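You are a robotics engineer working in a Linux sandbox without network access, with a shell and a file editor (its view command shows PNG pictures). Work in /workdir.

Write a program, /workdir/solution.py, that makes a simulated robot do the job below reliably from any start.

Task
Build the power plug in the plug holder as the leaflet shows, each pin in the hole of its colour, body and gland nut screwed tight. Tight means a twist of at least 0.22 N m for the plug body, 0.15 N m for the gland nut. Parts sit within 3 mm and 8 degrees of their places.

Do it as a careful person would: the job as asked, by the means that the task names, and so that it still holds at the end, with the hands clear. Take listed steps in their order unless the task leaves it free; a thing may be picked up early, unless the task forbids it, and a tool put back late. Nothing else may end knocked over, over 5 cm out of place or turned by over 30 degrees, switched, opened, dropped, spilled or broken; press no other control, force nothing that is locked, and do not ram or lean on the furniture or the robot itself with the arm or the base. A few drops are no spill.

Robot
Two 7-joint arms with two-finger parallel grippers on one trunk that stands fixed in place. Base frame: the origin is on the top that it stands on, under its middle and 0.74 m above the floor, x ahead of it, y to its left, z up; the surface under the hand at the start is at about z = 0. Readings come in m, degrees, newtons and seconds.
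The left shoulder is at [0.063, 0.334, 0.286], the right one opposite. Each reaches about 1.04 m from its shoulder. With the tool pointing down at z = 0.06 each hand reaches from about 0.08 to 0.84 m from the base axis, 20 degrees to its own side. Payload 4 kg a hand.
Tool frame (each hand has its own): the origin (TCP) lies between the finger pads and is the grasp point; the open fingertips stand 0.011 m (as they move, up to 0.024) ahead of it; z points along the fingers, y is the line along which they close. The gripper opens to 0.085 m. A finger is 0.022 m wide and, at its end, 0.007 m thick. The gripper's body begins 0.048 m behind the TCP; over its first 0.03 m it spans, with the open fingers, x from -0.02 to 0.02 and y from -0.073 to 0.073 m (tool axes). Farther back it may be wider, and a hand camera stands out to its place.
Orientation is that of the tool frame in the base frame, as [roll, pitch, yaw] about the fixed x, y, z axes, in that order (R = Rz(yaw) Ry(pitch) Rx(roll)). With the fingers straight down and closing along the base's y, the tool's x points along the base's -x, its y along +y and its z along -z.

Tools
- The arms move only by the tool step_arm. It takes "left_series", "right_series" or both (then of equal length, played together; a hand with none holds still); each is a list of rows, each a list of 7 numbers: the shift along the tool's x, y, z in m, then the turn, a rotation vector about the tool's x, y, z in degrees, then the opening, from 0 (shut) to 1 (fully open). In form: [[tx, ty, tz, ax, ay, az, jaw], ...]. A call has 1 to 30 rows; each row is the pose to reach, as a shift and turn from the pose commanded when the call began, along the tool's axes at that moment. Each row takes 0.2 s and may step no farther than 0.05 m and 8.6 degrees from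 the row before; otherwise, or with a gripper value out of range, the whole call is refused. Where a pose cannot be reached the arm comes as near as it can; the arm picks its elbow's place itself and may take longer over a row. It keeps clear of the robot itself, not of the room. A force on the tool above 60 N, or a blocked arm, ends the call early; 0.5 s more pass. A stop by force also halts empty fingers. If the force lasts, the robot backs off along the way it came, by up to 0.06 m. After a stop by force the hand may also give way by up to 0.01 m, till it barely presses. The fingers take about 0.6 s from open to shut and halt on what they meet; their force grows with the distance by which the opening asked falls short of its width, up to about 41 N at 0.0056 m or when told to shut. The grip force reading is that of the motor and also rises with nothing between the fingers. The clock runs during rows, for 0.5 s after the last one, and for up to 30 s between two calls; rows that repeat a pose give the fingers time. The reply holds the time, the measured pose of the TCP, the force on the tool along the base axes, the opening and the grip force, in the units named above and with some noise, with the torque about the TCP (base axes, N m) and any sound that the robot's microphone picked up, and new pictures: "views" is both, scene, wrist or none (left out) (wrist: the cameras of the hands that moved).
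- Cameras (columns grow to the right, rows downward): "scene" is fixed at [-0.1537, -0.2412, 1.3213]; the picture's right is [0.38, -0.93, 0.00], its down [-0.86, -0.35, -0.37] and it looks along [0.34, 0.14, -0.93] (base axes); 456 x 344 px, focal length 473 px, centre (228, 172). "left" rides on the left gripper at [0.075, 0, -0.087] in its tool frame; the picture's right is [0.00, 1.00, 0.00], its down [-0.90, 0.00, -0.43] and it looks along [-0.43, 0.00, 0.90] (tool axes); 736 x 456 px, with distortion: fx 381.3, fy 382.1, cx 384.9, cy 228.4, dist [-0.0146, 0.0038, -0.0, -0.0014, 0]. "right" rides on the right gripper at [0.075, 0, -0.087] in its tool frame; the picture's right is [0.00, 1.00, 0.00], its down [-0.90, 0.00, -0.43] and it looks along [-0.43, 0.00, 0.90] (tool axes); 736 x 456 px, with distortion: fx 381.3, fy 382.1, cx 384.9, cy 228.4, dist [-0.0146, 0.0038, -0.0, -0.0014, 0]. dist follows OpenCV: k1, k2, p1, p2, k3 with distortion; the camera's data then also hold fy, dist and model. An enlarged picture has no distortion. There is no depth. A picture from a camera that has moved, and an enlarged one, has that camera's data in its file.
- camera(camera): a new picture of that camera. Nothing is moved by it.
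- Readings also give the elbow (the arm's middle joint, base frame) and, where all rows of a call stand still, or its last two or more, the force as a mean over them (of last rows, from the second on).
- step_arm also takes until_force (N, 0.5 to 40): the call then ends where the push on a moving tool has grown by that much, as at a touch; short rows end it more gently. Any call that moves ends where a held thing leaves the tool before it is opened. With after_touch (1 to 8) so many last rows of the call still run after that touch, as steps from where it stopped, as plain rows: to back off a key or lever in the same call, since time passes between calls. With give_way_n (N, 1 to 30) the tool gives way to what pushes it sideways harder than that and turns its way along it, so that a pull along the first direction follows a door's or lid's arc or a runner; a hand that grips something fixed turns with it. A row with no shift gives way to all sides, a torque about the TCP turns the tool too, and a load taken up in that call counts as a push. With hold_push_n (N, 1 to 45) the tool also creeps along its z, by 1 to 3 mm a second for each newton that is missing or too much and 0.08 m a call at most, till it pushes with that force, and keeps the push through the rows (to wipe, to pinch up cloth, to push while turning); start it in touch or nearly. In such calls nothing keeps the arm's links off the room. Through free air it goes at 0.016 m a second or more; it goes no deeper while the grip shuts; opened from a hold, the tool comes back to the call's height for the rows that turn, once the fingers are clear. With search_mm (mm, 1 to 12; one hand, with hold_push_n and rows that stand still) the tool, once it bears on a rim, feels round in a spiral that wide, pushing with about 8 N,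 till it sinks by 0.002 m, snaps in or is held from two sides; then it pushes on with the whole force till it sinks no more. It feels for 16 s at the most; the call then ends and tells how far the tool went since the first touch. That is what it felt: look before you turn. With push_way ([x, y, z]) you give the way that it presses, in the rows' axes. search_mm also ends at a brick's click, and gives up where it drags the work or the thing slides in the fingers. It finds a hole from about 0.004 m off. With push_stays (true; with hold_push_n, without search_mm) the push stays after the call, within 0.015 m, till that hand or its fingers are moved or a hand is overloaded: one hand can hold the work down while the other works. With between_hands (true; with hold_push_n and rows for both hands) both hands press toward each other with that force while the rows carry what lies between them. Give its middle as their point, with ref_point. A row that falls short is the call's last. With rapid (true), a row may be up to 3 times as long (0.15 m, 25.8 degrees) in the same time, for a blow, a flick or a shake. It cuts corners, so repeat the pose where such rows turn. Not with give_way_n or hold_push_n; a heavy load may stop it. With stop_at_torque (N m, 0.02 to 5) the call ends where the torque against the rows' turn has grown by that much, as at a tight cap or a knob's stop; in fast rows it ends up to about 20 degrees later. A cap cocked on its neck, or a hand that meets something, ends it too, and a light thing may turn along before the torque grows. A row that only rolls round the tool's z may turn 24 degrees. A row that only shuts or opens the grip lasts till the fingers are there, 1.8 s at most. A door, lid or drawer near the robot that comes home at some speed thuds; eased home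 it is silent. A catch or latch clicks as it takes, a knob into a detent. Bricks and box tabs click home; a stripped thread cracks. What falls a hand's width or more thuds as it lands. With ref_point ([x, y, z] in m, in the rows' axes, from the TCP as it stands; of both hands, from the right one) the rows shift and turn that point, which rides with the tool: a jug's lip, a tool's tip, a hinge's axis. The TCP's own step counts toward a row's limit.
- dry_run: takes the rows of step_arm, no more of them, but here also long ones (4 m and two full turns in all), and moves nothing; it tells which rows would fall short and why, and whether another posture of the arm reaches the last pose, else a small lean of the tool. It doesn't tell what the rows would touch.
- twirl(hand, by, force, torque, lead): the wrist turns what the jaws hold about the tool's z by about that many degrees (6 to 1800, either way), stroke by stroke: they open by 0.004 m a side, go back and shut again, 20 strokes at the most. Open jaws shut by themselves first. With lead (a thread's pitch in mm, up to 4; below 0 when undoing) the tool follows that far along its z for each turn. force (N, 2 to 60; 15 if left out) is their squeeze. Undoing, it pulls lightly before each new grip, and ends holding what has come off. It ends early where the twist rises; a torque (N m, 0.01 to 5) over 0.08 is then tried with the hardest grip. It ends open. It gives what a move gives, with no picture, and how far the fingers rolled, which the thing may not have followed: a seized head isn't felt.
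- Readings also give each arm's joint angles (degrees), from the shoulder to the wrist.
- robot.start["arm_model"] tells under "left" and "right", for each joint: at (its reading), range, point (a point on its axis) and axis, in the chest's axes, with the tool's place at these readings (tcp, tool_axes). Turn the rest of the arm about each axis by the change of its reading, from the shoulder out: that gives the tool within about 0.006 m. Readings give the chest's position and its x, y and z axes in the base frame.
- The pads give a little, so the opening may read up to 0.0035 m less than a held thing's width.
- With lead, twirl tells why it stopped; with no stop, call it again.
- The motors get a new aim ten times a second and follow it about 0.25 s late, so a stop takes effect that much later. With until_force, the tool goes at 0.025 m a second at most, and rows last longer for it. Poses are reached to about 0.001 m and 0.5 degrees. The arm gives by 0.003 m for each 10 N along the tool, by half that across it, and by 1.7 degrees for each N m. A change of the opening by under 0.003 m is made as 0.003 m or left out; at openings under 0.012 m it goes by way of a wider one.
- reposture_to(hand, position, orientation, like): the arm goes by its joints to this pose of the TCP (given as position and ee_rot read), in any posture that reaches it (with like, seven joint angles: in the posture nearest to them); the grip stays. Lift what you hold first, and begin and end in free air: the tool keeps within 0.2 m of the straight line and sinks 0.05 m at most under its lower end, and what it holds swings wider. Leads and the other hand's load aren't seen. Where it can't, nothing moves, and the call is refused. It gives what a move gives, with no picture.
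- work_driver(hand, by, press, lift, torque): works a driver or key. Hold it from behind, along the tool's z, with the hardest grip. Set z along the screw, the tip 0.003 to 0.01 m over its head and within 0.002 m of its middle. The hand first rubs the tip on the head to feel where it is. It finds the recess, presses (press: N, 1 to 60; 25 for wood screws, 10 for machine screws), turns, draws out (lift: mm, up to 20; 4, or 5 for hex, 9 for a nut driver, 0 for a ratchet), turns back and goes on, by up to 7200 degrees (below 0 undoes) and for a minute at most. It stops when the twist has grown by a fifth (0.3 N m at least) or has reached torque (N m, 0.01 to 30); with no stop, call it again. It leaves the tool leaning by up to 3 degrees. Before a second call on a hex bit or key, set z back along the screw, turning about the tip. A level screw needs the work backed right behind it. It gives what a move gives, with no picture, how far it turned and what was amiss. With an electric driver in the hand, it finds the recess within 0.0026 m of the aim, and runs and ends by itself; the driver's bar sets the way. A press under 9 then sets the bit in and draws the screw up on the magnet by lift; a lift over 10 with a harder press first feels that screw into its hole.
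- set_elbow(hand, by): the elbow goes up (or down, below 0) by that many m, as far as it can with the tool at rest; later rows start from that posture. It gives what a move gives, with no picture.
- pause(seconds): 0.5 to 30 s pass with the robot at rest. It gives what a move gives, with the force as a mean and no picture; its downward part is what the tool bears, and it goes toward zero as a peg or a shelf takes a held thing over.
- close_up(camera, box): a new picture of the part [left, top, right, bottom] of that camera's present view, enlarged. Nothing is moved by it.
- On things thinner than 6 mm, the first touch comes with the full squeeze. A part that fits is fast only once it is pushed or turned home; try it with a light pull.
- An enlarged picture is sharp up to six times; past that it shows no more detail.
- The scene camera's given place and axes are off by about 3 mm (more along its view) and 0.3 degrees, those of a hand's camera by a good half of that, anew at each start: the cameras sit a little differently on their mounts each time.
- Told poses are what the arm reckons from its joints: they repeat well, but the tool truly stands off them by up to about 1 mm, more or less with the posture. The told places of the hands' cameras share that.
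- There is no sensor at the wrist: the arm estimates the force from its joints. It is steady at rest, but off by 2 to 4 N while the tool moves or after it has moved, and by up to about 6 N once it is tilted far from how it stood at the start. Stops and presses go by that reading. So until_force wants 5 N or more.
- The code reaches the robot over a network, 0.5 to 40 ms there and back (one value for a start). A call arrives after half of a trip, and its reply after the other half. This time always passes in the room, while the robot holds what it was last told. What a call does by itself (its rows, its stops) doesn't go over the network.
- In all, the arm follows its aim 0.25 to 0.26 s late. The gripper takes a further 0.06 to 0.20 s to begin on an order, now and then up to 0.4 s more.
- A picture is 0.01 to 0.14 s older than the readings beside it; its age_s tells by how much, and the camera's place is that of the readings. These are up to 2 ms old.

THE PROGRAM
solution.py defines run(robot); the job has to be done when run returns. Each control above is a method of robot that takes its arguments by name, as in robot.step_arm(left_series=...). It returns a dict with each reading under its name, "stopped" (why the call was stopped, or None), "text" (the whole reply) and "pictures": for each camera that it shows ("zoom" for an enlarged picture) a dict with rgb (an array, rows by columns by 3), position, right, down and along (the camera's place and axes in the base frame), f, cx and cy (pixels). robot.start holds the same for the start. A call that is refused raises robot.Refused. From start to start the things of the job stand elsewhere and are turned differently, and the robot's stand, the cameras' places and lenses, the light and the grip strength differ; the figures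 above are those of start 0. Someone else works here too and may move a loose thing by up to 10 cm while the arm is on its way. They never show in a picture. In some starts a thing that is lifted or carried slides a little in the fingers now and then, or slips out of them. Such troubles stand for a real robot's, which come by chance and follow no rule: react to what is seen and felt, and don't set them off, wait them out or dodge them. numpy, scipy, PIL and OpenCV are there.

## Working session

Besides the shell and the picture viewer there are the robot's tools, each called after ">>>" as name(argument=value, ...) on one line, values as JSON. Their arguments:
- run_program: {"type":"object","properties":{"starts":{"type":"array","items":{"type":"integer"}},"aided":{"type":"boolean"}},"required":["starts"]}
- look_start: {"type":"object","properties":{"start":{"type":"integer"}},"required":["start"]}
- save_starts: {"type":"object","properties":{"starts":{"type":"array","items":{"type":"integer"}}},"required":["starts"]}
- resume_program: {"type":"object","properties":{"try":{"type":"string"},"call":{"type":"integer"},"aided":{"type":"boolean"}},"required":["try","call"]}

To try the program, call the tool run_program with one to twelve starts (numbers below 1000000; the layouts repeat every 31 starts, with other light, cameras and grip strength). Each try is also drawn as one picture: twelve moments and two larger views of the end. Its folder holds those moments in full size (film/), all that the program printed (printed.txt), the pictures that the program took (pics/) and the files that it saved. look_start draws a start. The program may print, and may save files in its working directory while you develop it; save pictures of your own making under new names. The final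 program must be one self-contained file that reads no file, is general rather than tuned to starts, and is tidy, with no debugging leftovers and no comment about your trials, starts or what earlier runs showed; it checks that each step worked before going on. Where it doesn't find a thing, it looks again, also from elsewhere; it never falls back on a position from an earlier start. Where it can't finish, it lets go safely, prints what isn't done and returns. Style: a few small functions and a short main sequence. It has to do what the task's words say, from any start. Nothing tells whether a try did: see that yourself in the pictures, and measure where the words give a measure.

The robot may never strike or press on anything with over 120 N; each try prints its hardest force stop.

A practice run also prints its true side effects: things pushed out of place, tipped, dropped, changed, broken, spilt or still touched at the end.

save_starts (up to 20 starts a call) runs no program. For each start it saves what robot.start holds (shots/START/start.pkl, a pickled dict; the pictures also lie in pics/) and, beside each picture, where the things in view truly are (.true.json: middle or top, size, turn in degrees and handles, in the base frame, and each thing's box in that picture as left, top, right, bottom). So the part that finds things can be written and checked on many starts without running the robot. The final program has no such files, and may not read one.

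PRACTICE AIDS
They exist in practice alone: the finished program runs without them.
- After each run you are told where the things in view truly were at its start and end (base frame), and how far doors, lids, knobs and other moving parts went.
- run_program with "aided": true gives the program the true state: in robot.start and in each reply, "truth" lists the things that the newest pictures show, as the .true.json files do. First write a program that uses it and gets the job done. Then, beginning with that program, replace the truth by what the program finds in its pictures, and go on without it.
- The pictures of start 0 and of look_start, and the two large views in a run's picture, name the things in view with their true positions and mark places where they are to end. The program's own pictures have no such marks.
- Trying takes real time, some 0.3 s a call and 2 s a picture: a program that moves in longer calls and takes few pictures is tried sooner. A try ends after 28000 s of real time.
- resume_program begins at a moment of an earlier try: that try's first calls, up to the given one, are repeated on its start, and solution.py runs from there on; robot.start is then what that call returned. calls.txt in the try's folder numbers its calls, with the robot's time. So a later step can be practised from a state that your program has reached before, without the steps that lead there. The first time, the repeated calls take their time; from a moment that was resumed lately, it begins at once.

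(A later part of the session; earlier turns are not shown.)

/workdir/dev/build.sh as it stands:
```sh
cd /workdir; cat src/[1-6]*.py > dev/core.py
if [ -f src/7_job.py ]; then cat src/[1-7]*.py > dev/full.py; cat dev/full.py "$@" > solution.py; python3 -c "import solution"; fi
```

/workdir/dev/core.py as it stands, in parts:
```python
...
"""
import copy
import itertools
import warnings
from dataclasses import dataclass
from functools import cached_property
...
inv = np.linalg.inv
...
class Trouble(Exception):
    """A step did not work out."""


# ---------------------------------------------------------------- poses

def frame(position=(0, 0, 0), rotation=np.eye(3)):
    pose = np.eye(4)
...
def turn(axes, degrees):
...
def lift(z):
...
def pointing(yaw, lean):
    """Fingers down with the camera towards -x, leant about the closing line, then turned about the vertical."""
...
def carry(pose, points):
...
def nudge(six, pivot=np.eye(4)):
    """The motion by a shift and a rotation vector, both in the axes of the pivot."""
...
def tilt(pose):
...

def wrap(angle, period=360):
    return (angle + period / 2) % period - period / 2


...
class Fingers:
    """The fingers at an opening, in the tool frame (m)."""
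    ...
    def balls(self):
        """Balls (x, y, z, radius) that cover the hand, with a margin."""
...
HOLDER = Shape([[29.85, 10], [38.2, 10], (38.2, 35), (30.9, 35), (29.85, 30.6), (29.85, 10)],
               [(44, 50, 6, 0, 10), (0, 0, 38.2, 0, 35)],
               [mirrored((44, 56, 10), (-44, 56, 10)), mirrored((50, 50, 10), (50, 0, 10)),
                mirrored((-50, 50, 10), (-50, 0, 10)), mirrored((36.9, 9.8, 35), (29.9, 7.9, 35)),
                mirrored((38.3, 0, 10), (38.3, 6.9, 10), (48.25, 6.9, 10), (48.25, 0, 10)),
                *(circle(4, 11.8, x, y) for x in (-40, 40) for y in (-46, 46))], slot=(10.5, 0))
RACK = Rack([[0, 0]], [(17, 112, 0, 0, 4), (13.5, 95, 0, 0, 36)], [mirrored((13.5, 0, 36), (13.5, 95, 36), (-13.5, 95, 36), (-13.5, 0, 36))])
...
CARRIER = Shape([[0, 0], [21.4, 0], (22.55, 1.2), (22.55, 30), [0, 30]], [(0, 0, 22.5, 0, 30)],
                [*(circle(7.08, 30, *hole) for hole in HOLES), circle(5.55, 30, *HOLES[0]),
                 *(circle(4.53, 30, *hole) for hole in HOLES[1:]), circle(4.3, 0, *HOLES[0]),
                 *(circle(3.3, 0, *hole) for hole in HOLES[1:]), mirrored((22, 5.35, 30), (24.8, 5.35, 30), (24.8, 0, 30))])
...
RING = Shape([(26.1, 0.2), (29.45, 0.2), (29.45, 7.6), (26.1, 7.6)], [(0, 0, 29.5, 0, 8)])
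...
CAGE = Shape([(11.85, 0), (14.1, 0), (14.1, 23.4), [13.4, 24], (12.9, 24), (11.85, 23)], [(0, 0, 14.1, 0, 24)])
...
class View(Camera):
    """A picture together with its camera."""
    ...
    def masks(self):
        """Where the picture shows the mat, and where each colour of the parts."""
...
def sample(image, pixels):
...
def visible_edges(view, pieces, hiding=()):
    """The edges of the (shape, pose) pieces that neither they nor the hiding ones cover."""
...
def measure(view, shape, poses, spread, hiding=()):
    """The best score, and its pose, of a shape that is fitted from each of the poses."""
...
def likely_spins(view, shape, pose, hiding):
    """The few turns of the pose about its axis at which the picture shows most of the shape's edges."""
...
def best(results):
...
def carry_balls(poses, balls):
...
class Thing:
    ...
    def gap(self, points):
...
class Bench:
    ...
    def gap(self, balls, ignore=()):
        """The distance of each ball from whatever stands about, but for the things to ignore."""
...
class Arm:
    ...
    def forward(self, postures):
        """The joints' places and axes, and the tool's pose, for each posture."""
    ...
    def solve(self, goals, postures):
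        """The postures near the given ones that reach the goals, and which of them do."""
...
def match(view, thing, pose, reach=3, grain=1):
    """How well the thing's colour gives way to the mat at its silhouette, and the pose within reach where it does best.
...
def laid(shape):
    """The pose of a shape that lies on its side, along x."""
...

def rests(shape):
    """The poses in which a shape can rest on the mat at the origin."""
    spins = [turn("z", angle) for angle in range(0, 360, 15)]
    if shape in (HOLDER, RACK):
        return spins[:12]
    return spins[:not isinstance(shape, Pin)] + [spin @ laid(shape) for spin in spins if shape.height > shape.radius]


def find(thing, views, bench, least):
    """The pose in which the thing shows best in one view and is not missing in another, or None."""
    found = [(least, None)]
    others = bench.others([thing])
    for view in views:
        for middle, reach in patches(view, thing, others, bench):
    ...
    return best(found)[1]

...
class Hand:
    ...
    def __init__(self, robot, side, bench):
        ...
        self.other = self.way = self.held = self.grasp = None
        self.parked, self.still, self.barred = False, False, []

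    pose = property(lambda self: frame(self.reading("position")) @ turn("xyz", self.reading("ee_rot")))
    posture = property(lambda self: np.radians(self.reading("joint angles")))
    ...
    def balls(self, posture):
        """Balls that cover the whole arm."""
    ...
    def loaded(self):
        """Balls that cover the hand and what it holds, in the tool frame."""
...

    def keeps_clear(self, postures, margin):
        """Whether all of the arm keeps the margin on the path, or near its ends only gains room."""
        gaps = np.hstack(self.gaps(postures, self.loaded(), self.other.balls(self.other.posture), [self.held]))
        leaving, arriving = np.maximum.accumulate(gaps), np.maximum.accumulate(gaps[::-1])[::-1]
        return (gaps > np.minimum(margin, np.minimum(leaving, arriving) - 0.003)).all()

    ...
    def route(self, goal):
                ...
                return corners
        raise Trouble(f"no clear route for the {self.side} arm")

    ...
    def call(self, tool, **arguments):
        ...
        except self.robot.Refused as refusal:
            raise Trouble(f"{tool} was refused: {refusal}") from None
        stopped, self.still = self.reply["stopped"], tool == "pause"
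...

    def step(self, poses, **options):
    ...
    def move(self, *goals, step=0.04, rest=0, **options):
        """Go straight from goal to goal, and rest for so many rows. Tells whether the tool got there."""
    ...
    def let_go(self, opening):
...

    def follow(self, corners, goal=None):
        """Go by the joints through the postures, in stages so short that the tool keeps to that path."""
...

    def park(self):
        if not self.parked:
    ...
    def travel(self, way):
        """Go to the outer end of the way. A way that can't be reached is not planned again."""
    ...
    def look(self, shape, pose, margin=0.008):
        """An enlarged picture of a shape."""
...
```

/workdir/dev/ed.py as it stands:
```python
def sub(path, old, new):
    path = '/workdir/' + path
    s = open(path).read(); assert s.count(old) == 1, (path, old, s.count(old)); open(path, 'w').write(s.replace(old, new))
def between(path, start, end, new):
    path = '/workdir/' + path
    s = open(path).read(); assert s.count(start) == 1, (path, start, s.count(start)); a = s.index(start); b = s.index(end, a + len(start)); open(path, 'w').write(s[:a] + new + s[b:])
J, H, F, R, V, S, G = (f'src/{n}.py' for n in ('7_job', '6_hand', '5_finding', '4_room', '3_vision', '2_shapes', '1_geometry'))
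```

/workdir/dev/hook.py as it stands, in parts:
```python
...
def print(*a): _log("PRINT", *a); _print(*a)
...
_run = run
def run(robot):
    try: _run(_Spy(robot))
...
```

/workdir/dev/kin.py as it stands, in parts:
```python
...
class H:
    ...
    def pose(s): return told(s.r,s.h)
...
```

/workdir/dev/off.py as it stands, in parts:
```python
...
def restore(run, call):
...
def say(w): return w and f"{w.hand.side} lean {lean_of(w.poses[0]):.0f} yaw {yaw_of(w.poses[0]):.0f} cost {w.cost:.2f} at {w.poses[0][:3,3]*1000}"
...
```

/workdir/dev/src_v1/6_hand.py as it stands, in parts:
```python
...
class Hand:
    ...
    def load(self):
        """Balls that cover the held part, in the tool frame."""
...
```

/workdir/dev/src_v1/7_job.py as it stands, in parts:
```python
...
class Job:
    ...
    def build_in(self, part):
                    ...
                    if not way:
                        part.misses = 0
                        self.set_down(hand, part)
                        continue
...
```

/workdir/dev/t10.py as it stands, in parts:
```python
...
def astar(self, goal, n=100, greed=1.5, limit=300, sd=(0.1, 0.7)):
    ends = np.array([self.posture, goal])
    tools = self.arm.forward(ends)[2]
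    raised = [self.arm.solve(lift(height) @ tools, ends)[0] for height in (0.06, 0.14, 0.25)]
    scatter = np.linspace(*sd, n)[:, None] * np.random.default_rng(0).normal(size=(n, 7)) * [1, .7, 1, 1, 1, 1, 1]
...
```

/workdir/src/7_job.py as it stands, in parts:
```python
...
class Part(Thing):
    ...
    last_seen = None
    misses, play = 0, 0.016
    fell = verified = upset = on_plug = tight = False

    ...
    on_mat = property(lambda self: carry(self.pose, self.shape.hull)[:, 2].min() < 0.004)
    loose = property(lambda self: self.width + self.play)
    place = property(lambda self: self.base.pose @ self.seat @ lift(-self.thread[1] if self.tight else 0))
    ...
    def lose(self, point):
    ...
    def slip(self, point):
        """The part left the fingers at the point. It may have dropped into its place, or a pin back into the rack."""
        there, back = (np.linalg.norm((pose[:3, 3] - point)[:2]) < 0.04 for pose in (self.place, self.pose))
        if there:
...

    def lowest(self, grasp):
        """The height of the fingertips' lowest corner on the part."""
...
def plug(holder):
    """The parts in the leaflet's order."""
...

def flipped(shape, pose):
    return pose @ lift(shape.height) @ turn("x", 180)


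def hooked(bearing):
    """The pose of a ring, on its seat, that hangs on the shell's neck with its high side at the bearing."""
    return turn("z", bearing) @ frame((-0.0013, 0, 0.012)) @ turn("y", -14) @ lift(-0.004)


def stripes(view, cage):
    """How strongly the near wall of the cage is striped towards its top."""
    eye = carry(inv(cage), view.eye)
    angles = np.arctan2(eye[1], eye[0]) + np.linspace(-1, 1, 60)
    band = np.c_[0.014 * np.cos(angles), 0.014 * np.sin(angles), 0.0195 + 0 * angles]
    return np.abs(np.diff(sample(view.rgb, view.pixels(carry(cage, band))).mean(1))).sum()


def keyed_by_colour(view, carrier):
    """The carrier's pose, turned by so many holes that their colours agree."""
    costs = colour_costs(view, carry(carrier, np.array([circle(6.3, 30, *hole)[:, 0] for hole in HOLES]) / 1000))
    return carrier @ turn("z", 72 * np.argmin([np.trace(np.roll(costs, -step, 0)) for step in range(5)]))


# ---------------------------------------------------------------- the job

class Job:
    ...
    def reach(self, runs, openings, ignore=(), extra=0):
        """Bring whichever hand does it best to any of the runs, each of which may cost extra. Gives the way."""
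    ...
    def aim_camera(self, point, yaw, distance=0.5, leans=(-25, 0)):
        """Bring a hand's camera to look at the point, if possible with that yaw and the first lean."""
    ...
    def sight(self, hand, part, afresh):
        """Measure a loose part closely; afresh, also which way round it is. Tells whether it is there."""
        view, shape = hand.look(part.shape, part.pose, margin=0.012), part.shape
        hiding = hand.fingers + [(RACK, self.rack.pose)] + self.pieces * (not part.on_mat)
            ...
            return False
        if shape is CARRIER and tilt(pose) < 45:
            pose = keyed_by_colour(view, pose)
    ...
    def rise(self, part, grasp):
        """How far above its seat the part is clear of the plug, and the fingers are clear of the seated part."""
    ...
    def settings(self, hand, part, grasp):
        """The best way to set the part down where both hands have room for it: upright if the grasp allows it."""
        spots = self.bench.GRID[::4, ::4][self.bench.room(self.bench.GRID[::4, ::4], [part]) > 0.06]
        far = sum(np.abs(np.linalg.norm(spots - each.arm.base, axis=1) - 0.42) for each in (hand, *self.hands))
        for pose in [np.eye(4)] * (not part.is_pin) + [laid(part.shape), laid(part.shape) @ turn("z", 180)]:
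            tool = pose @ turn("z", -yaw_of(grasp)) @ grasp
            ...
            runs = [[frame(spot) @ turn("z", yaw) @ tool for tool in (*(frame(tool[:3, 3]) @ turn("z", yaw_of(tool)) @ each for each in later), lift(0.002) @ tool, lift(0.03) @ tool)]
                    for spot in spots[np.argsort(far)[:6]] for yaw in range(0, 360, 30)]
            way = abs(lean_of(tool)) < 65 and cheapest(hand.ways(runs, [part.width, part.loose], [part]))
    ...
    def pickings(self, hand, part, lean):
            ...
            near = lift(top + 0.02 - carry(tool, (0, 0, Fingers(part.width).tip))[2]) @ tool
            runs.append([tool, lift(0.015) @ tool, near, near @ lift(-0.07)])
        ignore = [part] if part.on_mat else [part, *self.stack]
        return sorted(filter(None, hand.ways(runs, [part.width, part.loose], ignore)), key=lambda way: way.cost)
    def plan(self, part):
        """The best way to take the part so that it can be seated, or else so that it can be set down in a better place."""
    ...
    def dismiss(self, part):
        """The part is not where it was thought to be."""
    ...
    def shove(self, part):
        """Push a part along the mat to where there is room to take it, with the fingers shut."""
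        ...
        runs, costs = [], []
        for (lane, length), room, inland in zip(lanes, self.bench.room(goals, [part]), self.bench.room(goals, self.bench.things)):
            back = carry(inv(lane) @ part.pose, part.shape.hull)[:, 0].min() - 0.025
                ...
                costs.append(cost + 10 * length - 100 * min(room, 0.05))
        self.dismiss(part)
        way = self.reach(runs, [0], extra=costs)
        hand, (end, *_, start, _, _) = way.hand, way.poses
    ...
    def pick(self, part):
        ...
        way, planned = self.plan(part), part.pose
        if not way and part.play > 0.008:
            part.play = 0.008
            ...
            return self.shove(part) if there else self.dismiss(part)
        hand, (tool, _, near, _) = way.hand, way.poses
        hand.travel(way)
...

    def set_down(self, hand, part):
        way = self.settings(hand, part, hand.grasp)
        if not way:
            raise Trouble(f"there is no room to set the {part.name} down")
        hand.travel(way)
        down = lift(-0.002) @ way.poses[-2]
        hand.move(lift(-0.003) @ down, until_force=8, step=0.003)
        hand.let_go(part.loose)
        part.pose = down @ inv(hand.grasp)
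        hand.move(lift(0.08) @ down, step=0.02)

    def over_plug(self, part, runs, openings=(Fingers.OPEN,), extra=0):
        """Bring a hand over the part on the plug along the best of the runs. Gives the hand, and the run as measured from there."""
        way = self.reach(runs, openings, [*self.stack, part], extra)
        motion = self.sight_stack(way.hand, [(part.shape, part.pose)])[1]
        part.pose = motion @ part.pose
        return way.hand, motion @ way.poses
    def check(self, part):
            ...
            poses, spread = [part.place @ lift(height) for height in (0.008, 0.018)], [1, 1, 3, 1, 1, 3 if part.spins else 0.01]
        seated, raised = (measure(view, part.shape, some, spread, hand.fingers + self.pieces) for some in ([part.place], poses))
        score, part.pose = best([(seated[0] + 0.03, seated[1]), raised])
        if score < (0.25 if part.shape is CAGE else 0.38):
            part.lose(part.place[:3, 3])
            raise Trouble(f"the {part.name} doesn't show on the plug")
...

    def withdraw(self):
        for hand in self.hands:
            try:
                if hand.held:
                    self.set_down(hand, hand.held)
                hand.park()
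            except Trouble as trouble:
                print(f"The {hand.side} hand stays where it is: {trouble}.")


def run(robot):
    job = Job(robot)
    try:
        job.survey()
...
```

```bash
cd /workdir && rm -rf dev/src_v3 && cp -r src dev/src_v3 && cd dev && cat > e1.py <<'EOF'
from ed import *
sub(G, "import copy\nimport itertools\n", "import copy\nimport heapq\nimport itertools\n")
sub(G, '''    """A step did not work out."""
''', '''    """A step did not work out."""


class Refusal(Trouble):
    """The robot would not make a move."""
''')
sub(G, '''def wrap(angle''', '''def between(a, b, step):
    """Postures from one to the other, in which no joint turns by more than the step."""
    return np.linspace(a, b, 2 + int(np.abs(b - a).max() / step))


def shortest_chain(points, passable):
    """The numbers of the points that lead from the first to the second by passable legs, or None."""
    lengths = 0.3 + np.linalg.norm(points - points[:, None], axis=2)
    lengths[1, 1], queue, reached, tries = 0, [(0, 0, [0, 0])], set(), 0
    while queue and tries < 400:
        _, length, chain = heapq.heappop(queue)
        tries += chain[-1] not in reached
        if chain[-1] not in reached and passable(chain[-2:]):
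            if chain[-1] == 1:
                return chain[1:]
            reached.add(chain[-1])
            for point, leg in enumerate(lengths[chain[-1]]):
                heapq.heappush(queue, (length + leg + 1.5 * lengths[point, 1], length + leg, chain + [point]))
    return None


def wrap(angle''')
between(H, "    def keeps_clear(", "        leaving, arriving", '''    def clearances(self, postures):
        return np.hstack(self.gaps(postures, self.loaded(), self.other.balls(self.other.posture), [self.held]))

    def keeps_clear(self, postures, margin):
        """Whether all of the arm keeps the margin on the path, or near its ends only gains room."""
        gaps = self.clearances(postures)
''')
between(H, "        tools = self.arm.forward(ends)[2]\n        raised", '''        raise Trouble(f"no clear route''', '''        raised = [self.arm.solve(lift(height) @ self.arm.forward(ends)[2], ends)[0] for height in (0.06, 0.14, 0.25)]
        scatter = np.linspace(0.1, 0.7, 100)[:, None] * self.chance.normal(size=(3, 100, 7))
        vias = np.clip(np.vstack([*raised, *(np.linspace(*ends, 3)[:, None] + scatter)]), self.arm.low, self.arm.high)
        vias = vias[self.arm.forward(vias)[2][:, 2, 3] > 0.16]
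        room = self.clearances(vias).min(1)
        for margin in (0.025, 0.008, 0):
            nodes = np.vstack([ends, vias[room > margin + 0.01]])
            chain = shortest_chain(nodes * [3, 3, 2, 2, 1, 1, 0.5], lambda leg: self.keeps_clear(between(*nodes[leg], 0.04), margin))
            if chain:
                return nodes[chain]
''')
sub(H, "        self.parked, self.still, self.barred = False, False, []\n", "        self.parked, self.still, self.barred = False, False, []\n        self.chance = np.random.default_rng(0)\n")
sub(H, 'raise Trouble(f"{tool} was refused', 'raise Refusal(f"{tool} was refused')
between(H, "    def follow(", "    def park(", '''    def repose(self, posture, tool):
        """Go to the tool pose by the joints, or else along the path that the tool would take. Tells whether it got there."""
        angles = Rotation.from_matrix(tool[:3, :3]).as_euler("xyz", degrees=True)
        try:
            stopped = self.call("reposture_to", hand=self.side, position=tool[:3, 3].tolist(), orientation=angles.tolist(),
                                like=np.degrees(posture).tolist())
        except Refusal:
            return self.move(*self.arm.forward(between(self.posture, posture, 0.05))[2][1:-1], tool, step=0.025)
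        self.aim = self.pose if stopped else tool
        return not stopped

    def follow(self, corners, goal=None):
        """Go through the postures, in stages so short that the tool keeps to that path."""
        stages = np.vstack([np.linspace(a, b, 2 + int(np.abs(b - a)[:6].max() / 0.9))[1:] for a, b in itertools.pairwise(corners)])
        tools = self.arm.forward(stages)[2]
        if goal is not None:
            tools[-1] = goal
        if not all(map(self.repose, stages, tools)):
            raise Trouble(f"the {self.side} arm was stopped on its way")

''')
# parts
sub(J, "    misses, play = 0, 0.016\n    fell = verified = upset = on_plug = tight = False", "    misses = 0\n    fell = verified = cramped = upset = on_plug = tight = False")
sub(J, "self.width + self.play)", "self.width + (0.008 if self.cramped else 0.016))")
between(J, "        there, back = (np", "    def lowest(", '''        there, back = (np.linalg.norm((pose[:3, 3] - point)[:2]) for pose in (self.place, self.pose))
        if there < 0.04:
            self.pose, self.on_plug = self.place, True
        elif back > 0.1 or not self.is_pin:
            self.lose(point)

    def grasps(self, lean):
        """Tool poses with that lean that take the part as it lies."""
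        if self.lying:
            spots = carry(self.pose, [(0, 0, z) for z in ((0.076, 0.048, 0.03, 0.012) if self.is_pin else [self.hold + 0.005])])
            spots[:, 2] = np.maximum(spots[:, 2] - 0.008, 0.001)
            spots, yaws = map(frame, spots), np.degrees(np.arctan2(self.pose[1, 2], self.pose[0, 2])) + np.array([0, 180])
        else:
            upright = self.pose @ lift(self.hold)
            spots = [upright if tilt(self.pose) < 90 else self.pose @ lift(min(0.016, self.shape.height - 0.003)) @ turn("x", 180)]
            yaws = [yaw for yaw in range(0, 360, 15) if self.shape is not CARRIER or abs(wrap(yaw, 180)) <= 45]
        corner = frame((-0.007 * np.sign(lean), 0.0268 * (self.shape is RING), -Fingers(self.width).tip))
        return [spot @ lift(0.004 * abs(np.sin(np.radians(lean)))) @ pointing(yaw, lean) @ corner for spot in spots for yaw in yaws]

''')
sub(J, '''            runs.append([tool, lift(0.015) @ tool, near, near @ lift(-0.07)])
''', '''            for roll in (0, -15, 15, -30, 30) if part.cramped and part.lying and not part.is_pin else [0]:
                runs.append(part.pose @ turn("z", roll) @ inv(part.pose) @ [tool, lift(0.015) @ tool, near, near @ lift(-0.07)])
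''')
between(J, "        if not way and part.play > 0.008:", "        hand, (tool, _, near, _)", '''        if not way and not part.cramped:
            part.cramped = True
            return None
        if not way:
            try:
                there = self.sight(self.aim_camera(part.centre, 180, 0.25), part, True)
            except Trouble:
                there = False
            return self.shove(part) if there else self.dismiss(part)
''')
sub(J, '''        spots = self.bench.GRID[::4, ::4][self.bench.room(self.bench.GRID[::4, ::4], [part]) > 0.06]
''', '''        spots = self.bench.GRID[::4, ::4]
        spots = spots[(self.bench.room(spots, [part]) > 0.06) & (spots[..., 0] > 0.1)]
''')
sub(J, "np.argsort(far)[:6]]", "np.argsort(far)[:12]]")
between(J, "        for (lane, length), room, inland in zip(", "        self.dismiss(part)\n        way = self.reach(runs, [0]", '''        bulk = Fingers(0).balls()[Fingers(0).balls()[:, 3] > 0.01]
        for (lane, length), room, inland in zip(lanes, self.bench.room(goals, [part]), self.bench.room(goals, self.bench.things)):
            back = carry(inv(lane) @ part.pose, part.shape.hull)[:, 0].min() - 0.025
            track = lane @ [*(frame((x, 0, 0)) for x in np.linspace(length - 0.03, back, 6)), frame((back, 0, 0.04)), frame((back, 0, 0.1))]
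            for tool, cost in tools if inland > 0.03 else ():
                if (part.gap(carry_balls(track[-3:] @ tool, bulk)[..., :3]) > bulk[:, 3] + 0.004).all():
                    runs.append(track @ tool)
                    costs.append(cost + 10 * length - 70 * min(room, 0.09))
''')
EOF
python3 e1.py && cd .. && sh dev/build.sh dev/hook.py && ls runs/050_start25/st runs/050_start2[2-7]/st | head -70 | tr '\n' ' '; grep -n "sight.*False\|LOST\|plan body" runs/050_start2[2-7]/log.txt runs/050_start6/log.txt runs/049*/log.txt | cut -c1-260 | head -60
```

```text
runs/050_start22/st: 145.pkl 171.pkl 201.pkl 214.pkl 257.pkl 270.pkl 303.pkl 320.pkl 334.pkl 43.pkl 69.pkl 86.pkl  runs/050_start23/st: 122.pkl 147.pkl 167.pkl 204.pkl 224.pkl 267.pkl 304.pkl 31.pkl 321.pkl 365.pkl 378.pkl 412.pkl 446.pkl 459.pkl 492.pkl 499.pkl 55.pkl 569.pkl 591.pkl 613.pkl  runs/050_start25/st: 115.pkl 169.pkl 182.pkl 217.pkl 237.pkl 31.pkl 314.pkl 334.pkl 370.pkl 399.pkl 435.pkl 469.pkl 489.pkl 493.pkl 506.pkl 514.pkl 518.pkl 526.pkl 530.pkl 538.pkl 542.pkl 561.pkl 568.pkl 572.pkl 581.pkl 585.pkl 592.pkl 597.pkl 605.pkl 619.pkl 64.pkl 656.pkl 662.pkl runs/050_start22/log.txt:168: 564.4 #303 LOST black pin true [ -58. -139.    5.] yaw 179 tilt 87
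runs/050_start22/log.txt:202: 638.1 #348 LOST grey pin true [ 155. -197.   38.] yaw -166 tilt 87
runs/050_start23/log.txt:162: 554.8 #321 sight grey pin False o67 [0.17] [ 6.1 -3.3  0.2  0.   0.3 -0. ] [ 279.6 -222.2   48. ] yaw -0.1 tilt 0 true [ 180. -179.    5.] yaw 165 tilt 86 [0.1s]
runs/050_start23/log.txt:253: 814.4 #492 plan body left lean 30 yaw -79 cost 0.72 at [331.45 314.83  43.58] [0.6s]
runs/050_start23/log.txt:256: 822.1 #499 sight body False o108 [0.06] [ 0.  -5.9  3.3  7.9  0.9  0. ] [329.7 322.9  29.8] yaw 100.7 tilt 90 true [371. 412.  30.] yaw 77 tilt 90 [0.1s]
runs/050_start23/log.txt:260: 827.6 #502 plan body left lean -15 yaw 77 cost 0.25 at [367.8  398.79  42.84] [2.9s]
runs/050_start23/log.txt:268: 858.3 #517 plan body left lean -60 yaw 0 cost 0.15 at [181.58 -60.    40.6 ] [1.6s]
runs/050_start25/log.txt:258: 938.5 #489 plan body None [0.0s]
runs/050_start25/log.txt:259: 938.5 #489 plan body None [0.1s]
runs/050_start25/log.txt:269: 989.3 #511 plan body None [0.1s]
runs/050_start25/log.txt:279:1020.9 #523 plan body None [0.1s]
runs/050_start25/log.txt:289:1051.5 #535 plan body None [0.1s]
runs/050_start25/log.txt:299:1087.8 #548 plan body left lean 30 yaw -82 cost 1.42 at [433.32 400.95  43.58] [0.4s]
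runs/050_start25/log.txt:309:1114.6 #565 plan body None [0.1s]
runs/050_start25/log.txt:319:1150.8 #578 plan body None [0.1s]
runs/050_start25/log.txt:329:1184.4 #589 plan body None [0.0s]
runs/050_start25/log.txt:338:1219.7 #602 plan body None [0.0s]
runs/050_start25/log.txt:354:1331.4 #653 plan body None [0.0s]
runs/050_start25/log.txt:372:1469.6 #708 plan body None [1.1s]
runs/050_start25/log.txt:374:1469.6 #708 plan body None [1.1s]
runs/050_start25/log.txt:376:1469.6 #708 plan body None [1.1s]
runs/050_start25/log.txt:378:1469.6 #708 plan body None [1.1s]
runs/050_start25/log.txt:380:1469.6 #708 plan body None [1.1s]
runs/050_start25/log.txt:381:1469.6 #708 LOST body true [473. 314.  29.] yaw 30 tilt 109
runs/050_start26/log.txt:258: 940.1 #527 sight retainer False o104 [0.23, 0.18, 0.22, 0.19] [ 1.2 -0.8  0.4  0.  -0.2  2.1] [188.  334.8   6. ] yaw 0.0 tilt 0 true [194. 335.  12.] yaw 74 tilt 15 [0.4s]
runs/050_start26/log.txt:275:1079.1 #591 sight retainer False o116 [0.07, 0.06, 0.07, 0.06] [-0.  -0.1 -0.   0.  -0.   0. ] [530.9 439.7   6. ] yaw 0.0 tilt 0 true [194. 335.  12.] yaw 74 tilt 15 [0.4s]
runs/050_start26/log.txt:307:1372.5 #720 sight retainer False o139 [0.05, 0.08, 0.08, 0.06] [ 0.   0.1 -0.  -0.   0.  -0.1] [531.6 439.7   6. ] yaw -7.6 tilt 0 true [194. 335.  12.] yaw 74 tilt 15 [0.4s]
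runs/050_start26/log.txt:343:1742.2 #880 sight retainer False o164 [0.07, 0.07, 0.07, 0.08] [ 0.1 -0.  -0.   0.   0.  -0. ] [531.9 443.1   6. ] yaw 1.9 tilt 0 true [194. 335.  12.] yaw 74 tilt 15 [0.5s]
runs/050_start26/log.txt:378:2060.0 #1021 sight retainer False o188 [0.07, 0.08, 0.07, 0.07] [ 0.   0.1  0.  -0.   0.  -0.2] [532.  443.6   6. ] yaw -7.6 tilt 0 true [194. 335.  12.] yaw 74 tilt 15 [0.4s]
runs/050_start26/log.txt:410:2333.2 #1143 sight retainer False o211 [0.13, 0.14, 0.12, 0.14] [ 0.  -0.1 -0.1  0.  -0.  -1.2] [531.7 440.2   6. ] yaw 1.9 tilt 0 true [194. 335.  12.] yaw 74 tilt 15 [0.4s]
runs/050_start26/log.txt:445:2666.9 #1290 sight retainer False o235 [0.07, 0.07, 0.07, 0.07] [ 0.2  0.7 -0.  -0.   0.  -0.1] [532.4 443.9   6. ] yaw 1.9 tilt 0 true [194. 335.  12.] yaw 74 tilt 15 [0.4s]
runs/050_start26/log.txt:490:2913.2 #1409 sight ring False o259 [0.24] [ 9.6 17.8  0.9 -0.  -0.1  0. ] [226.9 343.3   4. ] yaw -3.8 tilt 0 true [239. 364.   4.] yaw 26 tilt 0 [0.1s]
runs/050_start26/log.txt:527:3007.2 #1477 plan body right lean 0 yaw -34 cost 0.25 at [411.1  279.59  40.65] [1.0s]
runs/050_start26/log.txt:538:3038.8 #1496 plan body right lean -45 yaw -233 cost 0.19 at [377.81 137.78  42.82] [0.6s]
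runs/050_start26/log.txt:541:3044.3 #1499 plan body right lean -45 yaw -232 cost 0.08 at [377.87 139.01  46.48] [0.4s]
runs/050_start27/log.txt:227: 940.4 #503 sight grey pin False o90 [0.11, 0.17] [ 0.1 -5.2 -0.6 -1.   0.3  0. ] [ 176.2 -380.     6.7] yaw -3.8 tilt 90 true [80. 39.  5.] yaw 71 tilt 86 [0.1s]
runs/050_start27/log.txt:238:1007.1 #535 sight grey pin False o97 [0.21, 0.2] [ 0.4 -4.5  4.   1.2  2.3  0. ] [445.4   9.4   6.7] yaw 91.9 tilt 90 true [80. 39.  5.] yaw 71 tilt 86 [0.1s]
runs/050_start27/log.txt:294:1115.6 #598 LOST blue pin true [103. -42.   5.] yaw 166 tilt 86
runs/050_start27/log.txt:310:1115.6 #598 LOST retainer true [ 43. 449.   6.] yaw 160 tilt 0
runs/050_start6/log.txt:92: 382.8 #171 LOST green pin true [ 130. -149.   49.] yaw 179 tilt 0
runs/050_start6/log.txt:123: 450.4 #204 LOST brown pin true [49. 96. 28.] yaw 155 tilt 87
runs/049_start21/log.txt:44: 228.2 #111 sight shell False o19 [0.12, 0.13, 0.12, 0.13, 0.12, 0.12, 0.12, 0.12] [ 0.   0.1 -0.2 -0.   0.  -0.1] [300.   60.   29.5] yaw -34.5 tilt 90 true [269.   1.  28.] yaw 151 tilt 88 [2.7s]
runs/049_start21/log.txt:134: 938.9 #432 LOST shell true [269.   1.  28.] yaw 151 tilt 88
runs/049_start22/log.txt:53: 213.6 #125 sight green pin False o27 [0.17] [14.7  9.5 -0.6  0.1  0.3 -0. ] [ 230.4 -248.4   48.6] yaw -0.0 tilt 0 true [279. -66.   6.] yaw -113 tilt 87 [0.1s]
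runs/049_start22/log.txt:78: 272.2 #168 sight brown pin False o38 [0.13] [-6.9 -5.9 -0.1 -0.   0.  -0. ] [ 230.5 -134.4   47.5] yaw -0.0 tilt 0 true [222. -42.  10.] yaw 94 tilt 97 [0.1s]
runs/049_start22/log.txt:276:2421.7 #1116 LOST brown pin true [222. -42.  10.] yaw 94 tilt 97
runs/049_start22/log.txt:287:2463.4 #1141 sight black pin False o194 [0.14] [ 9.2 -9.6 -0.2 -0.  -0.  -0. ] [ 230.4 -286.4   47.6] yaw -0.0 tilt 0 true [ 295. -148.    5.] yaw -115 tilt 86 [0.1s]
runs/049_start22/log.txt:326:2579.5 #1202 sight grey pin False o211 [0.19] [-6.  -3.6  0.   0.  -0.2  0. ] [ 230.5 -172.4   47.5] yaw -0.0 tilt 0 true [243.  -3.   5.] yaw 130 tilt 86 [0.1s]
runs/049_start22/log.txt:417:2821.9 #1369 plan body right lean -30 yaw -146 cost 0.15 at [386.71 391.47  43.58] [0.9s]
runs/049_start22/log.txt:524:3361.8 #1633 sight grommet False o302 [0.16, 0.48] [-2.8  2.6 -7.9  0.4  0.3 -0. ] [ 340.  -100.    13.5] yaw -113.4 tilt 90 true [63. -3. 13.] yaw -114 tilt 82 [0.1s]
runs/049_start22/log.txt:628:4184.5 #2017 LOST grommet true [63. -3. 13.] yaw -114 tilt 82
runs/049_start24/log.txt:17: 101.0 #49  sight shell False o12 [0.1] [-4.8  0.9  0.  -0.  -0.  -0.3] [ 73.4 599.8  31.5] yaw -103.6 tilt 0 true [153. 626.  32.] yaw -105 tilt 0 [0.1s]
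runs/049_start24/log.txt:108: 402.2 #225 sight brown pin False o49 [0.13] [-7.2 -6.3  0.1  0.   0.  -0. ] [180.4  16.1  47.4] yaw -0.2 tilt 0 true [191. 147.   6.] yaw -93 tilt 88 [0.1s]
runs/049_start24/log.txt:133: 596.5 #319 sight brown pin False o64 [0.17, 0.3] [ 0.1 -4.2  4.7 -1.   1.9 -0. ] [191.  145.8   6.7] yaw 94.9 tilt 86 true [184. 124.   6.] yaw -105 tilt 88 [0.1s]
runs/049_start24/log.txt:299:2456.7 #1143 LOST brown pin true [184. 124.   6.] yaw -105 tilt 88
runs/049_start24/log.txt:310:2481.4 #1160 sight black pin False o196 [0.09] [ 5.5  3.5 -0.  -0.  -0.  -0. ] [ 179.9 -135.9   47.4] yaw -0.2 tilt 0 true [241. -74.   5.] yaw 133 tilt 86 [0.1s]
runs/049_start24/log.txt:362:2654.3 #1271 sight blue pin False o218 [0.07] [ 8.  -2.3 -0.1  0.  -0.   0. ] [180.2 -59.9  47.4] yaw -0.2 tilt 0 true [216.  18.   5.] yaw -116 tilt 86 [0.1s]
runs/049_start24/log.txt:435:2933.1 #1429 plan body left lean -30 yaw -45 cost 0.30 at [330.79 584.36  43.58] [0.5s]
runs/049_start24/log.txt:466:3133.5 #1501 sight cage False o265 [0.18] [-4.  -1.4 -1.3  0.1  0.2 -0. ] [187.  114.2  12. ] yaw 7.6 tilt 0 true [184. 114.  14.] yaw -116 tilt 90 [0.1s]
runs/049_start24/log.txt:603:3647.9 #1828 LOST cage true [184. 114.  14.] yaw -116 tilt 90
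```

```bash
cd /workdir && ls runs/050_start26/pics | sed -n 100,112p | tr '\n' ' '; grep -n "sight\|search" runs/050_start26/log.txt | sed -n 36,60p | cut -c1-200; cat runs/050_start26/calls.txt | sed -n 525,529p | cut -c1-150; cat runs/050_start26/pics/$(ls runs/050_start26/pics | grep zoom.json | head -1)
```

```text
1192_left.png 1195_left.json 1195_left.png 1198_left.json 1198_left.png 119_zoom.json 119_zoom.png 1210_right.json 1210_right.png 1214_zoom.json 1214_zoom.png 1225_left.json 1225_left.png 124: 508.0 #268 sight green pin True o49 [0.72, 0.3] [ 0.2 -2.1  0.3 -0.5 -2.3  0. ] [155.  -66.2   6.5] yaw 98.1 tilt 88 true [155. -67.   6.] yaw -169 tilt 87 [0.1s]
125: 510.0 #271 sight green pin True o50 [0.78] [ 0.4  0.5 -0.1  0.  -0.9 -0. ] [154.5 -66.4   6.1] yaw 98.1 tilt 87 true [155. -67.   6.] yaw -169 tilt 87 [0.1s]
131: 532.8 #283 sight green pin True o51 [0.69, 0.35] [ 0.2 -3.8  0.   1.5 -2.   0. ] [343.3 -58.1   6.5] yaw 118.7 tilt 88 true [344. -59.   6.] yaw -65 tilt 87 [0.1s]
132: 534.8 #286 sight green pin True o52 [0.79] [ 0.3  0.  -0.4 -0.1 -1.  -0. ] [343.5 -58.4   6.2] yaw 118.8 tilt 87 true [344. -59.   6.] yaw -65 tilt 87 [0.1s]
139: 553.6 #298 sight green pin True o53 [0.77, 0.23] [ 0.4 -2.   0.1 -0.1 -0.4  0. ] [381.7 -58.9   6.3] yaw 120.3 tilt 90 true [382. -59.   6.] yaw -62 tilt 88 [0.1s]
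140: 555.6 #301 sight green pin True o54 [0.74] [ 0.2  0.1 -0.1  0.1 -0.   0. ] [381.6 -59.1   6.1] yaw 120.2 tilt 90 true [382. -59.   6.] yaw -62 tilt 88 [0.1s]
142: 565.9 #308 sight_held green pin o55 [0.63, 0.67, 0.67, 0.66, 0.69] [-0.3  0.1 -0.1  0.1  2.6 -0.1] right lean 45 yaw -210 cost 0.17 at [241.17 214.47 130.75] 0.0104 [0.1s]
143: 565.9 #309 sight_stack o56 [0.64] [-0.6 -1.4  0.3 -0.   0.1 -0.2] [0.3s]
149: 590.8 #316 sight_held green pin o58 [0.62, 0.64, 0.43, 0.76, 0.61] [-4.2 -0.3 -2.5  0.2  0.7 -0.2] right lean 40 yaw -195 cost 0.06 at [243.06 220.91 131.74] 0.0109 [0.1s]
150: 590.8 #317 sight_stack o59 [0.58] [ 0.5  0.1 -0.2 -0.2  0.  -0.2] [0.3s]
154: 604.1 #324 sight_stack o61 [0.67] [-0.8  2.2 -0.8  0.2  0.   0.3] [0.3s]
159: 608.3 #328 sight brown pin True o63 [0.77] [ 0.5 -2.5 -0.2 -0.1  0.2 -0. ] [229.2 -34.8  46.8] yaw -0.1 tilt 0 true [230. -34.  48.] yaw -180 tilt 0 [0.1s]
160: 610.4 #331 sight brown pin True o64 [0.77] [ 0.4 -0.2 -0.1  0.  -0.  -0. ] [229.6 -35.1  46.7] yaw -0.1 tilt 0 true [230. -34.  48.] yaw -180 tilt 0 [0.1s]
162: 620.4 #338 sight_held brown pin o65 [0.49, 0.48, 0.42, 0.64, 0.43] [-0.9  0.7 -1.  -0.  -5.9 -0. ] right lean 0 yaw -60 cost 0.16 at [236.65 209.79 129.92] 0.0109 [0.2s]
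163: 620.4 #339 sight_stack o66 [0.71] [ 0.2  0.2  0.5  0.2  0.1 -0.1] [0.4s]
167: 630.8 #346 sight_stack o68 [0.69] [-0.  -0.4  0.1 -0.3 -0.3  0.2] [0.3s]
172: 650.9 #357 sight black pin True o70 [0.77] [ 0.  -0.7 -0.2 -0.   0.  -0. ] [ 228.5 -185.    46.5] yaw -0.1 tilt 0 true [ 230. -186.   48.] yaw -180 tilt 0 [0.1s]
173: 653.0 #360 sight black pin True o71 [0.8] [ 0.3  0.1 -0.1 -0.  -0.  -0. ] [ 228.7 -184.9   46.3] yaw -0.1 tilt 0 true [ 230. -186.   48.] yaw -180 tilt 0 [0.1s]
179: 669.2 #371 search 1 black pin [ 140. -170.    7.] tilt 90; true [ 141. -172.    5.] yaw 158 tilt 86  [[-1.3, -0.2, -0.4], [-1.4, 0.5, 0.7]] [0.4s]
188: 710.2 #384 sight black pin True o73 [0.75, 0.25] [ 0.1  0.4 -1.1  0.  -3.5 -0. ] [ 141.1 -170.6    6.6] yaw 155.7 tilt 86 true [ 141. -172.    5.] yaw 158 tilt 86 [0.1s]
189: 712.2 #387 sight black pin True o74 [0.67] [ 0.4  0.2 -0.2 -0.   0.3 -0. ] [ 141.1 -170.8    6.2] yaw 155.7 tilt 87 true [ 141. -172.    5.] yaw 158 tilt 86 [0.1s]
195: 738.7 #400 sight black pin True o75 [0.77, 0.26] [ 0.8  0.4 -1.8  0.4 -2.7 -0. ] [381.3 -18.7   5.9] yaw -120.5 tilt 87 true [381. -21.   5.] yaw -117 tilt 87 [0.1s]
196: 740.7 #403 sight black pin True o76 [0.75] [-0.   0.3  0.5  0.  -0.2 -0. ] [381.3 -19.2   5.9] yaw -120.5 tilt 87 true [381. -21.   5.] yaw -117 tilt 87 [0.1s]
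198: 752.7 #411 sight_held black pin o77 [0.39, 0.5, 0.45, 0.5, 0.26] [ 1.4 -0.4 -0.7 -0.5 -0.6 -0.5] left lean -45 yaw -105 cost 0.29 at [247.82 197.31 130.5 ] 0.0109 [0.2s]
199: 752.7 #412 sight_stack o78 [0.67] [ 0.1 -1.5 -1.2  0.1  0.2 -0.1] [0.5s]
525 939.1 s reposture_to
526 940.1 s pause
527 940.1 s close_up
528 941.9 s reposture_to
529 944.8 s reposture_to
{"position": [0.35, -0.1096, 0.3106], "right": [0.0036, -1.0, -0.0004], "down": [-0.9019, -0.0035, 0.432], "along": [-0.432, -0.0012, -0.9019], "f": 766.0, "cx": 368.0, "cy": 246.1, "age_s": 0.11}
```

```bash
cd /workdir/dev && cat > t11.py <<'EOF'
from off import *
import re, time
def zoom(run, n):
    f = f'/workdir/runs/{run}/pics/{n:03d}_zoom.png'; j = json.load(open(f[:-3] + 'json')); j['rgb'] = cv2.imread(f)[:, :, ::-1]
    return View(j, frame(j['position'], Rotation.from_matrix(np.array([j['right'], j['down'], j['along']]).T).as_matrix()))
parts = {p.name: p for p in plug(Thing("holder", HOLDER, "light"))}
def tumbles(self):
    spot = frame(self.centre * [1, 1, 0])
    poses = [self.pose, *(spot @ rest for rest in rests(self.shape)[:1])]
    poses += [flipped(self.shape, pose) for pose in poses]
    props = [nudge([0, 0, 0.004, 0.25, 0, 0], frame(self.centre) @ turn("z", yaw)) for yaw in range(0, 360, 60)]
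    return poses + [spot @ rest for rest in rests(self.shape)[1:]] + [prop @ pose for prop in props for pose in poses[::2]]
for run in sorted(os.path.basename(d) for d in glob.glob('/workdir/runs/049*') + glob.glob('/workdir/runs/050*')):
    for l in open(f'/workdir/runs/{run}/log.txt'):
        m = re.match(r'\s*\S+ #(\d+)\s+sight (.*?) False o\d+ (\[.*?\]) \[.*?\] \[(.*?)\] yaw (\S+) tilt (\d+) (true .*?) \[\S+s\]', l)
        if not m: continue
        n, p, c, yaw, tl = int(m[1]), parts[m[2]], np.array(m[4].split(), float) / 1000, float(m[5]), float(m[6])
        if c[2] > 0.04: continue
        p.pose = frame(c * [1, 1, 0]) @ turn("z", yaw) @ (laid(p.shape) if tl > 45 else np.eye(4))
        view = zoom(run, n); t = time.time()
        fits = [measure(view, p.shape, [q], [5, 5, 3, 5, 5, 0.01] if tilt(q) < 45 or tilt(q) > 135 else [3, 5, 5, 8, 5, 0.01]) for q in tumbles(p)]
        sc, q = best(fits); p.pose = q
        print(run[:3], run[9:], n, p.name, m[3][:12], "->", round(sc, 2), "match", round(match(view, p, q)[0], 2), (p.centre * 1000).round(), f"tilt {tilt(q):.0f}", m[7], f"{time.time() - t:.1f}s")
EOF
python3 t11.py
```

```text
Traceback (most recent call last):
  File "/workdir/dev/t11.py", line 20, in <module>
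    view = zoom(run, n); t = time.time()
  File "/workdir/dev/t11.py", line 4, in zoom
    f = f'/workdir/runs/{run}/pics/{n:03d}_zoom.png'; j = json.load(open(f[:-3] + 'json')); j['rgb'] = cv2.imread(f)[:, :, ::-1]
                                                                    ~~~~^^^^^^^^^^^^^^^^^
FileNotFoundError: [Errno 2] No such file or directory: '/workdir/runs/049_start21/pics/111_zoom.json'
```

```bash
cd /workdir/dev && ls ../runs/049_start21/pics | head -5; ls ../runs/050_start26/pics | sort -n | awk -F_ '$1>515 && $1<535'; du -sh ../runs; df -h . | tail -1
```

```text
000_left.json
000_left.png
000_right.json
000_right.png
000_scene.json
517_right.json
517_right.png
521_zoom.json
521_zoom.png
524_zoom.json
524_zoom.png
532_zoom.json
532_zoom.png
533_zoom.json
533_zoom.png
2.8G	../runs
/dev/vda        252G  4.3G   77G   6% /
```

```bash
cd /workdir/dev && python3 - <<'EOF'
from ed import *
sub('dev/t11.py', "    f = f'/workdir/runs/{run}/pics/{n:03d}_zoom.png';", "    calls = [int(l.split()[0]) for l in open(f'/workdir/runs/{run}/calls.txt') if 'close_up' in l]; files = sorted(glob.glob(f'/workdir/runs/{run}/pics/*_zoom.png'), key=lambda f: int(os.path.basename(f).split('_')[0]))\n    k = np.abs(np.array(calls) - n).argmin()\n    if k >= len(files): return None\n    f = files[k];")
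sub('dev/t11.py', "; t = time.time()\n", "; t = time.time()\n        if view is None: continue\n")
EOF
python3 t11.py
```

```text
049 21 111 shell [0.12, 0.13, -> 0.22 match -0.4 [304.  55.  30.] tilt 87 true [269.   1.  28.] yaw 151 tilt 88 1.3s
049 22 1633 grommet [0.16, 0.48] -> 0.61 match 0.18 [ 346. -108.   19.] tilt 91 true [63. -3. 13.] yaw -114 tilt 82 0.5s
049 24 49 shell [0.1] -> 0.16 match -0.55 [ 85. 604.  31.] tilt 90 true [153. 626.  32.] yaw -105 tilt 0 1.1s
049 24 319 brown pin [0.17, 0.3] -> 0.33 match 0.21 [192. 145.   7.] tilt 89 true [184. 124.   6.] yaw -105 tilt 88 0.5s
049 24 1501 cage [0.18] -> 0.67 match 0.81 [182. 114.  16.] tilt 90 true [184. 114.  14.] yaw -116 tilt 90 0.7s
050 23 499 body [0.06] -> 0.18 match -0.46 [341. 327.  31.] tilt 104 true [371. 412.  30.] yaw 77 tilt 90 0.8s
050 26 527 retainer [0.23, 0.18, -> 0.91 match 0.88 [196. 336.  12.] tilt 165 true [194. 335.  12.] yaw 74 tilt 15 0.3s
050 26 591 retainer [0.07, 0.06, -> 0.23 match 0.15 [512. 437.  14.] tilt 167 true [194. 335.  12.] yaw 74 tilt 15 0.3s
050 26 720 retainer [0.05, 0.08, -> 0.08 match 0.0 [531. 439.  10.] tilt 165 true [194. 335.  12.] yaw 74 tilt 15 0.3s
050 26 880 retainer [0.07, 0.07, -> 0.1 match 0.0 [533. 443.  10.] tilt 165 true [194. 335.  12.] yaw 74 tilt 15 0.3s
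050 26 1021 retainer [0.07, 0.08, -> 0.08 match 0.0 [531. 443.  10.] tilt 166 true [194. 335.  12.] yaw 74 tilt 15 0.3s
050 26 1143 retainer [0.13, 0.14, -> 0.24 match 0.33 [534. 440.  11.] tilt 159 true [194. 335.  12.] yaw 74 tilt 15 0.3s
050 26 1290 retainer [0.07, 0.07, -> 0.08 match 0.0 [534. 445.   6.] tilt 0 true [194. 335.  12.] yaw 74 tilt 15 0.3s
050 26 1409 ring [0.24] -> 0.26 match 0.77 [238. 361.   5.] tilt 164 true [239. 364.   4.] yaw 26 tilt 0 0.3s
050 27 503 grey pin [0.11, 0.17] -> 0.19 match 0.0 [ 174. -402.   10.] tilt 90 true [80. 39.  5.] yaw 71 tilt 86 0.5s
050 27 535 grey pin [0.21, 0.2] -> 0.26 match 0.41 [450.  14.   3.] tilt 92 true [80. 39.  5.] yaw 71 tilt 86 0.5s
```

```bash
cd /workdir/dev && cat > e2.py <<'EOF'
from ed import *
between(F, "def rests(shape):", "def find(thing", '''def flipped(shape, pose):
    return pose @ lift(shape.height) @ turn("x", 180)


def rests(shape):
    """The poses in which a shape can rest on the mat at the origin."""
    spins = [turn("z", angle) for angle in range(0, 360, 15)]
    if shape in (HOLDER, RACK):
        return spins[:12]
    if shape.height < shape.radius:
        return spins[:1]
    return [spins[0], flipped(shape, spins[0])] * (not isinstance(shape, Pin)) + [spin @ laid(shape) for spin in spins]


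def tumbles(thing):
    """The poses in which a fallen thing may lie at its place: any way up, and propped up on any side."""
    shape, poses = thing.shape, [thing.pose, flipped(thing.shape, thing.pose)][:len(rests(thing.shape))]
    propped = [turn("zxz", [-yaw, 15, yaw]) @ pose for yaw in range(0, 360, 60) for pose in poses]
    for pose in rests(shape) + propped:
        x, y, _ = thing.centre - carry(pose, (0, 0, shape.height / 2))
        poses.append(frame((x, y, -carry(pose, shape.hull)[:, 2].min())) @ pose)
    return poses


''')
between(J, "def flipped(shape, pose):", "def hooked(", "")
sub(J, '''    def grasps(self, lean):''', '''    def doubt(self, pose):
        """How far the loose part may be off the pose, in mm and degrees along its own axes."""
        if 45 < tilt(pose) < 135:
            return [1, 5, 5, 8, 4, 0.01] if abs(pose[2, 1]) < 0.7 else [5, 1, 5, 4, 8, 0.01]
        return [5, 5, 1, *2 * [3 if self.fell else 0.3], 8 if self.spins else 0.01]

    def grasps(self, lean):''')
between(J, "        view, shape = hand.look(part.shape, part.pose, margin=0.012), part.shape", "        if shape is CARRIER and", '''        shape, anyhow = part.shape, afresh and part.fell
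        view = hand.look(shape, part.pose, margin=0.025 if anyhow else 0.012)
        hiding = hand.fingers + [(RACK, self.rack.pose)] + self.pieces * (not part.on_mat)
        fits = [measure(view, shape, [pose], part.doubt(pose), hiding) for pose in (tumbles(part) if anyhow else [part.pose])]
        if afresh and part.spins:
            ways_up = {round(tilt(pose) / 90): pose for _, pose in sorted(fits, key=lambda result: result[0])}
            fits = [measure(view, shape, likely_spins(view, shape, pose, hiding), [1, 1, 1, 0.3, 0.3, 4], hiding) for pose in ways_up.values()]
        score, pose = best(fits)
        if score < (0.32 if anyhow else 0.25) or part.on_mat and match(view, part, pose)[0] < 0.3:
            return False
''')
sub(J, "            self.pose, self.on_plug = self.place, True\n", "            self.pose, self.on_plug, self.fell = self.place, True, True\n")
sub(J, '''def keyed_by_colour(''', '''def tinted(view, part, hiding):
    """The share of the part's edges beside which the picture shows its colour."""
    pixels = view.pixels(visible_edges(view, [(part.shape, part.pose)], hiding)[:, 0])
    return sample(cv2.dilate(view.masks[part.colour], np.ones((9, 9))), pixels).mean()


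def keyed_by_colour(''')
sub(J, '''        seated, raised = (measure(view, part.shape, some, spread, hand.fingers + self.pieces) for some in ([part.place], poses))
''', '''        hiding = hand.fingers + self.pieces
        seated, raised = (measure(view, part.shape, some, spread, hiding) for some in ([part.place], poses))
''')
sub(J, "        if score < (0.25 if part.shape is CAGE else 0.38):\n", "        if score < (0.25 if part.shape is CAGE else 0.38) or part.fell and tinted(view, part, hiding) < 0.7:\n")
between(J, "    def set_down(self, hand, part):", "    def over_plug(", '''    def set_down(self, hand, part):
        way = self.settings(hand, part, hand.grasp)
        if not way:
            raise Trouble(f"there is no room to set the {part.name} down")
        hand.travel(way)
        self.lay(hand, part)

    def lay(self, hand, part):
        """Lower the held part till it rests, let go and rise."""
        down = lift(-carry(hand.aim @ inv(hand.grasp), part.shape.hull)[:, 2].min()) @ hand.aim
        hand.move(lift(-0.003) @ down, until_force=8, step=0.003)
        hand.let_go(part.loose)
        part.pose = down @ inv(hand.grasp)
        hand.move(lift(0.08) @ hand.aim, step=0.02)

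''')
between(J, "    def withdraw(self):", "def run(", '''    def withdraw(self):
        """Put down what is still held, in a good place or else just below, and draw the arms back."""
        for hand, step in itertools.product(self.hands, (self.set_down, self.lay, None)):
            try:
                if not step:
                    hand.park()
                elif hand.held:
                    step(hand, hand.held)
            except Trouble as trouble:
                print(f"While the {hand.side} hand withdrew: {trouble}.")


''')
EOF
python3 e2.py && cd .. && sh dev/build.sh dev/hook.py && grep -h "check.*tint" runs/05*/log.txt runs/049*/log.txt | awk '{for(i=1;i<=NF;i++) if($i=="tint"){print $4, $(i+1); break}}' | sort | awk '{if(!($1 in m)||$2<m[$1])m[$1]=$2; n[$1]++} END{for(k in m) print k, m[k], n[k]}'
cd dev; cat > t12.py <<'EOF'
from off import *
import time
job, by = restore("050_start25", 489)
for h in job.hands: h.reply = {**h.reply, f"{h.side}_joint angles": np.degrees(Hand.PARKED)}
p = by["body"]; print(p.centre, tilt(p.pose))
for c in (False, True):
    p.cramped = c; t = time.time(); w = job.plan(p); print(say(w), w and np.degrees(np.arcsin(w.poses[0][2, 1])), time.time() - t)
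EOF
python3 t12.py
```

```text
brown 1.00 5
grey 1.00 4
body 1.00 2
ring 0.97 2
retainer 1.00 3
shell 1.00 6
carrier 0.98 6
cage 0.91 2
grommet 1.00 2
black 0.99 4
green 1.00 5
blue 1.00 3
[0.44 0.41 0.03] 89.99999999999999
None None 0.03380227088928223
left lean 30 yaw -82 cost 1.15 at [432.33 397.82  41.7 ] 29.999999999999993 0.68048095703125
```

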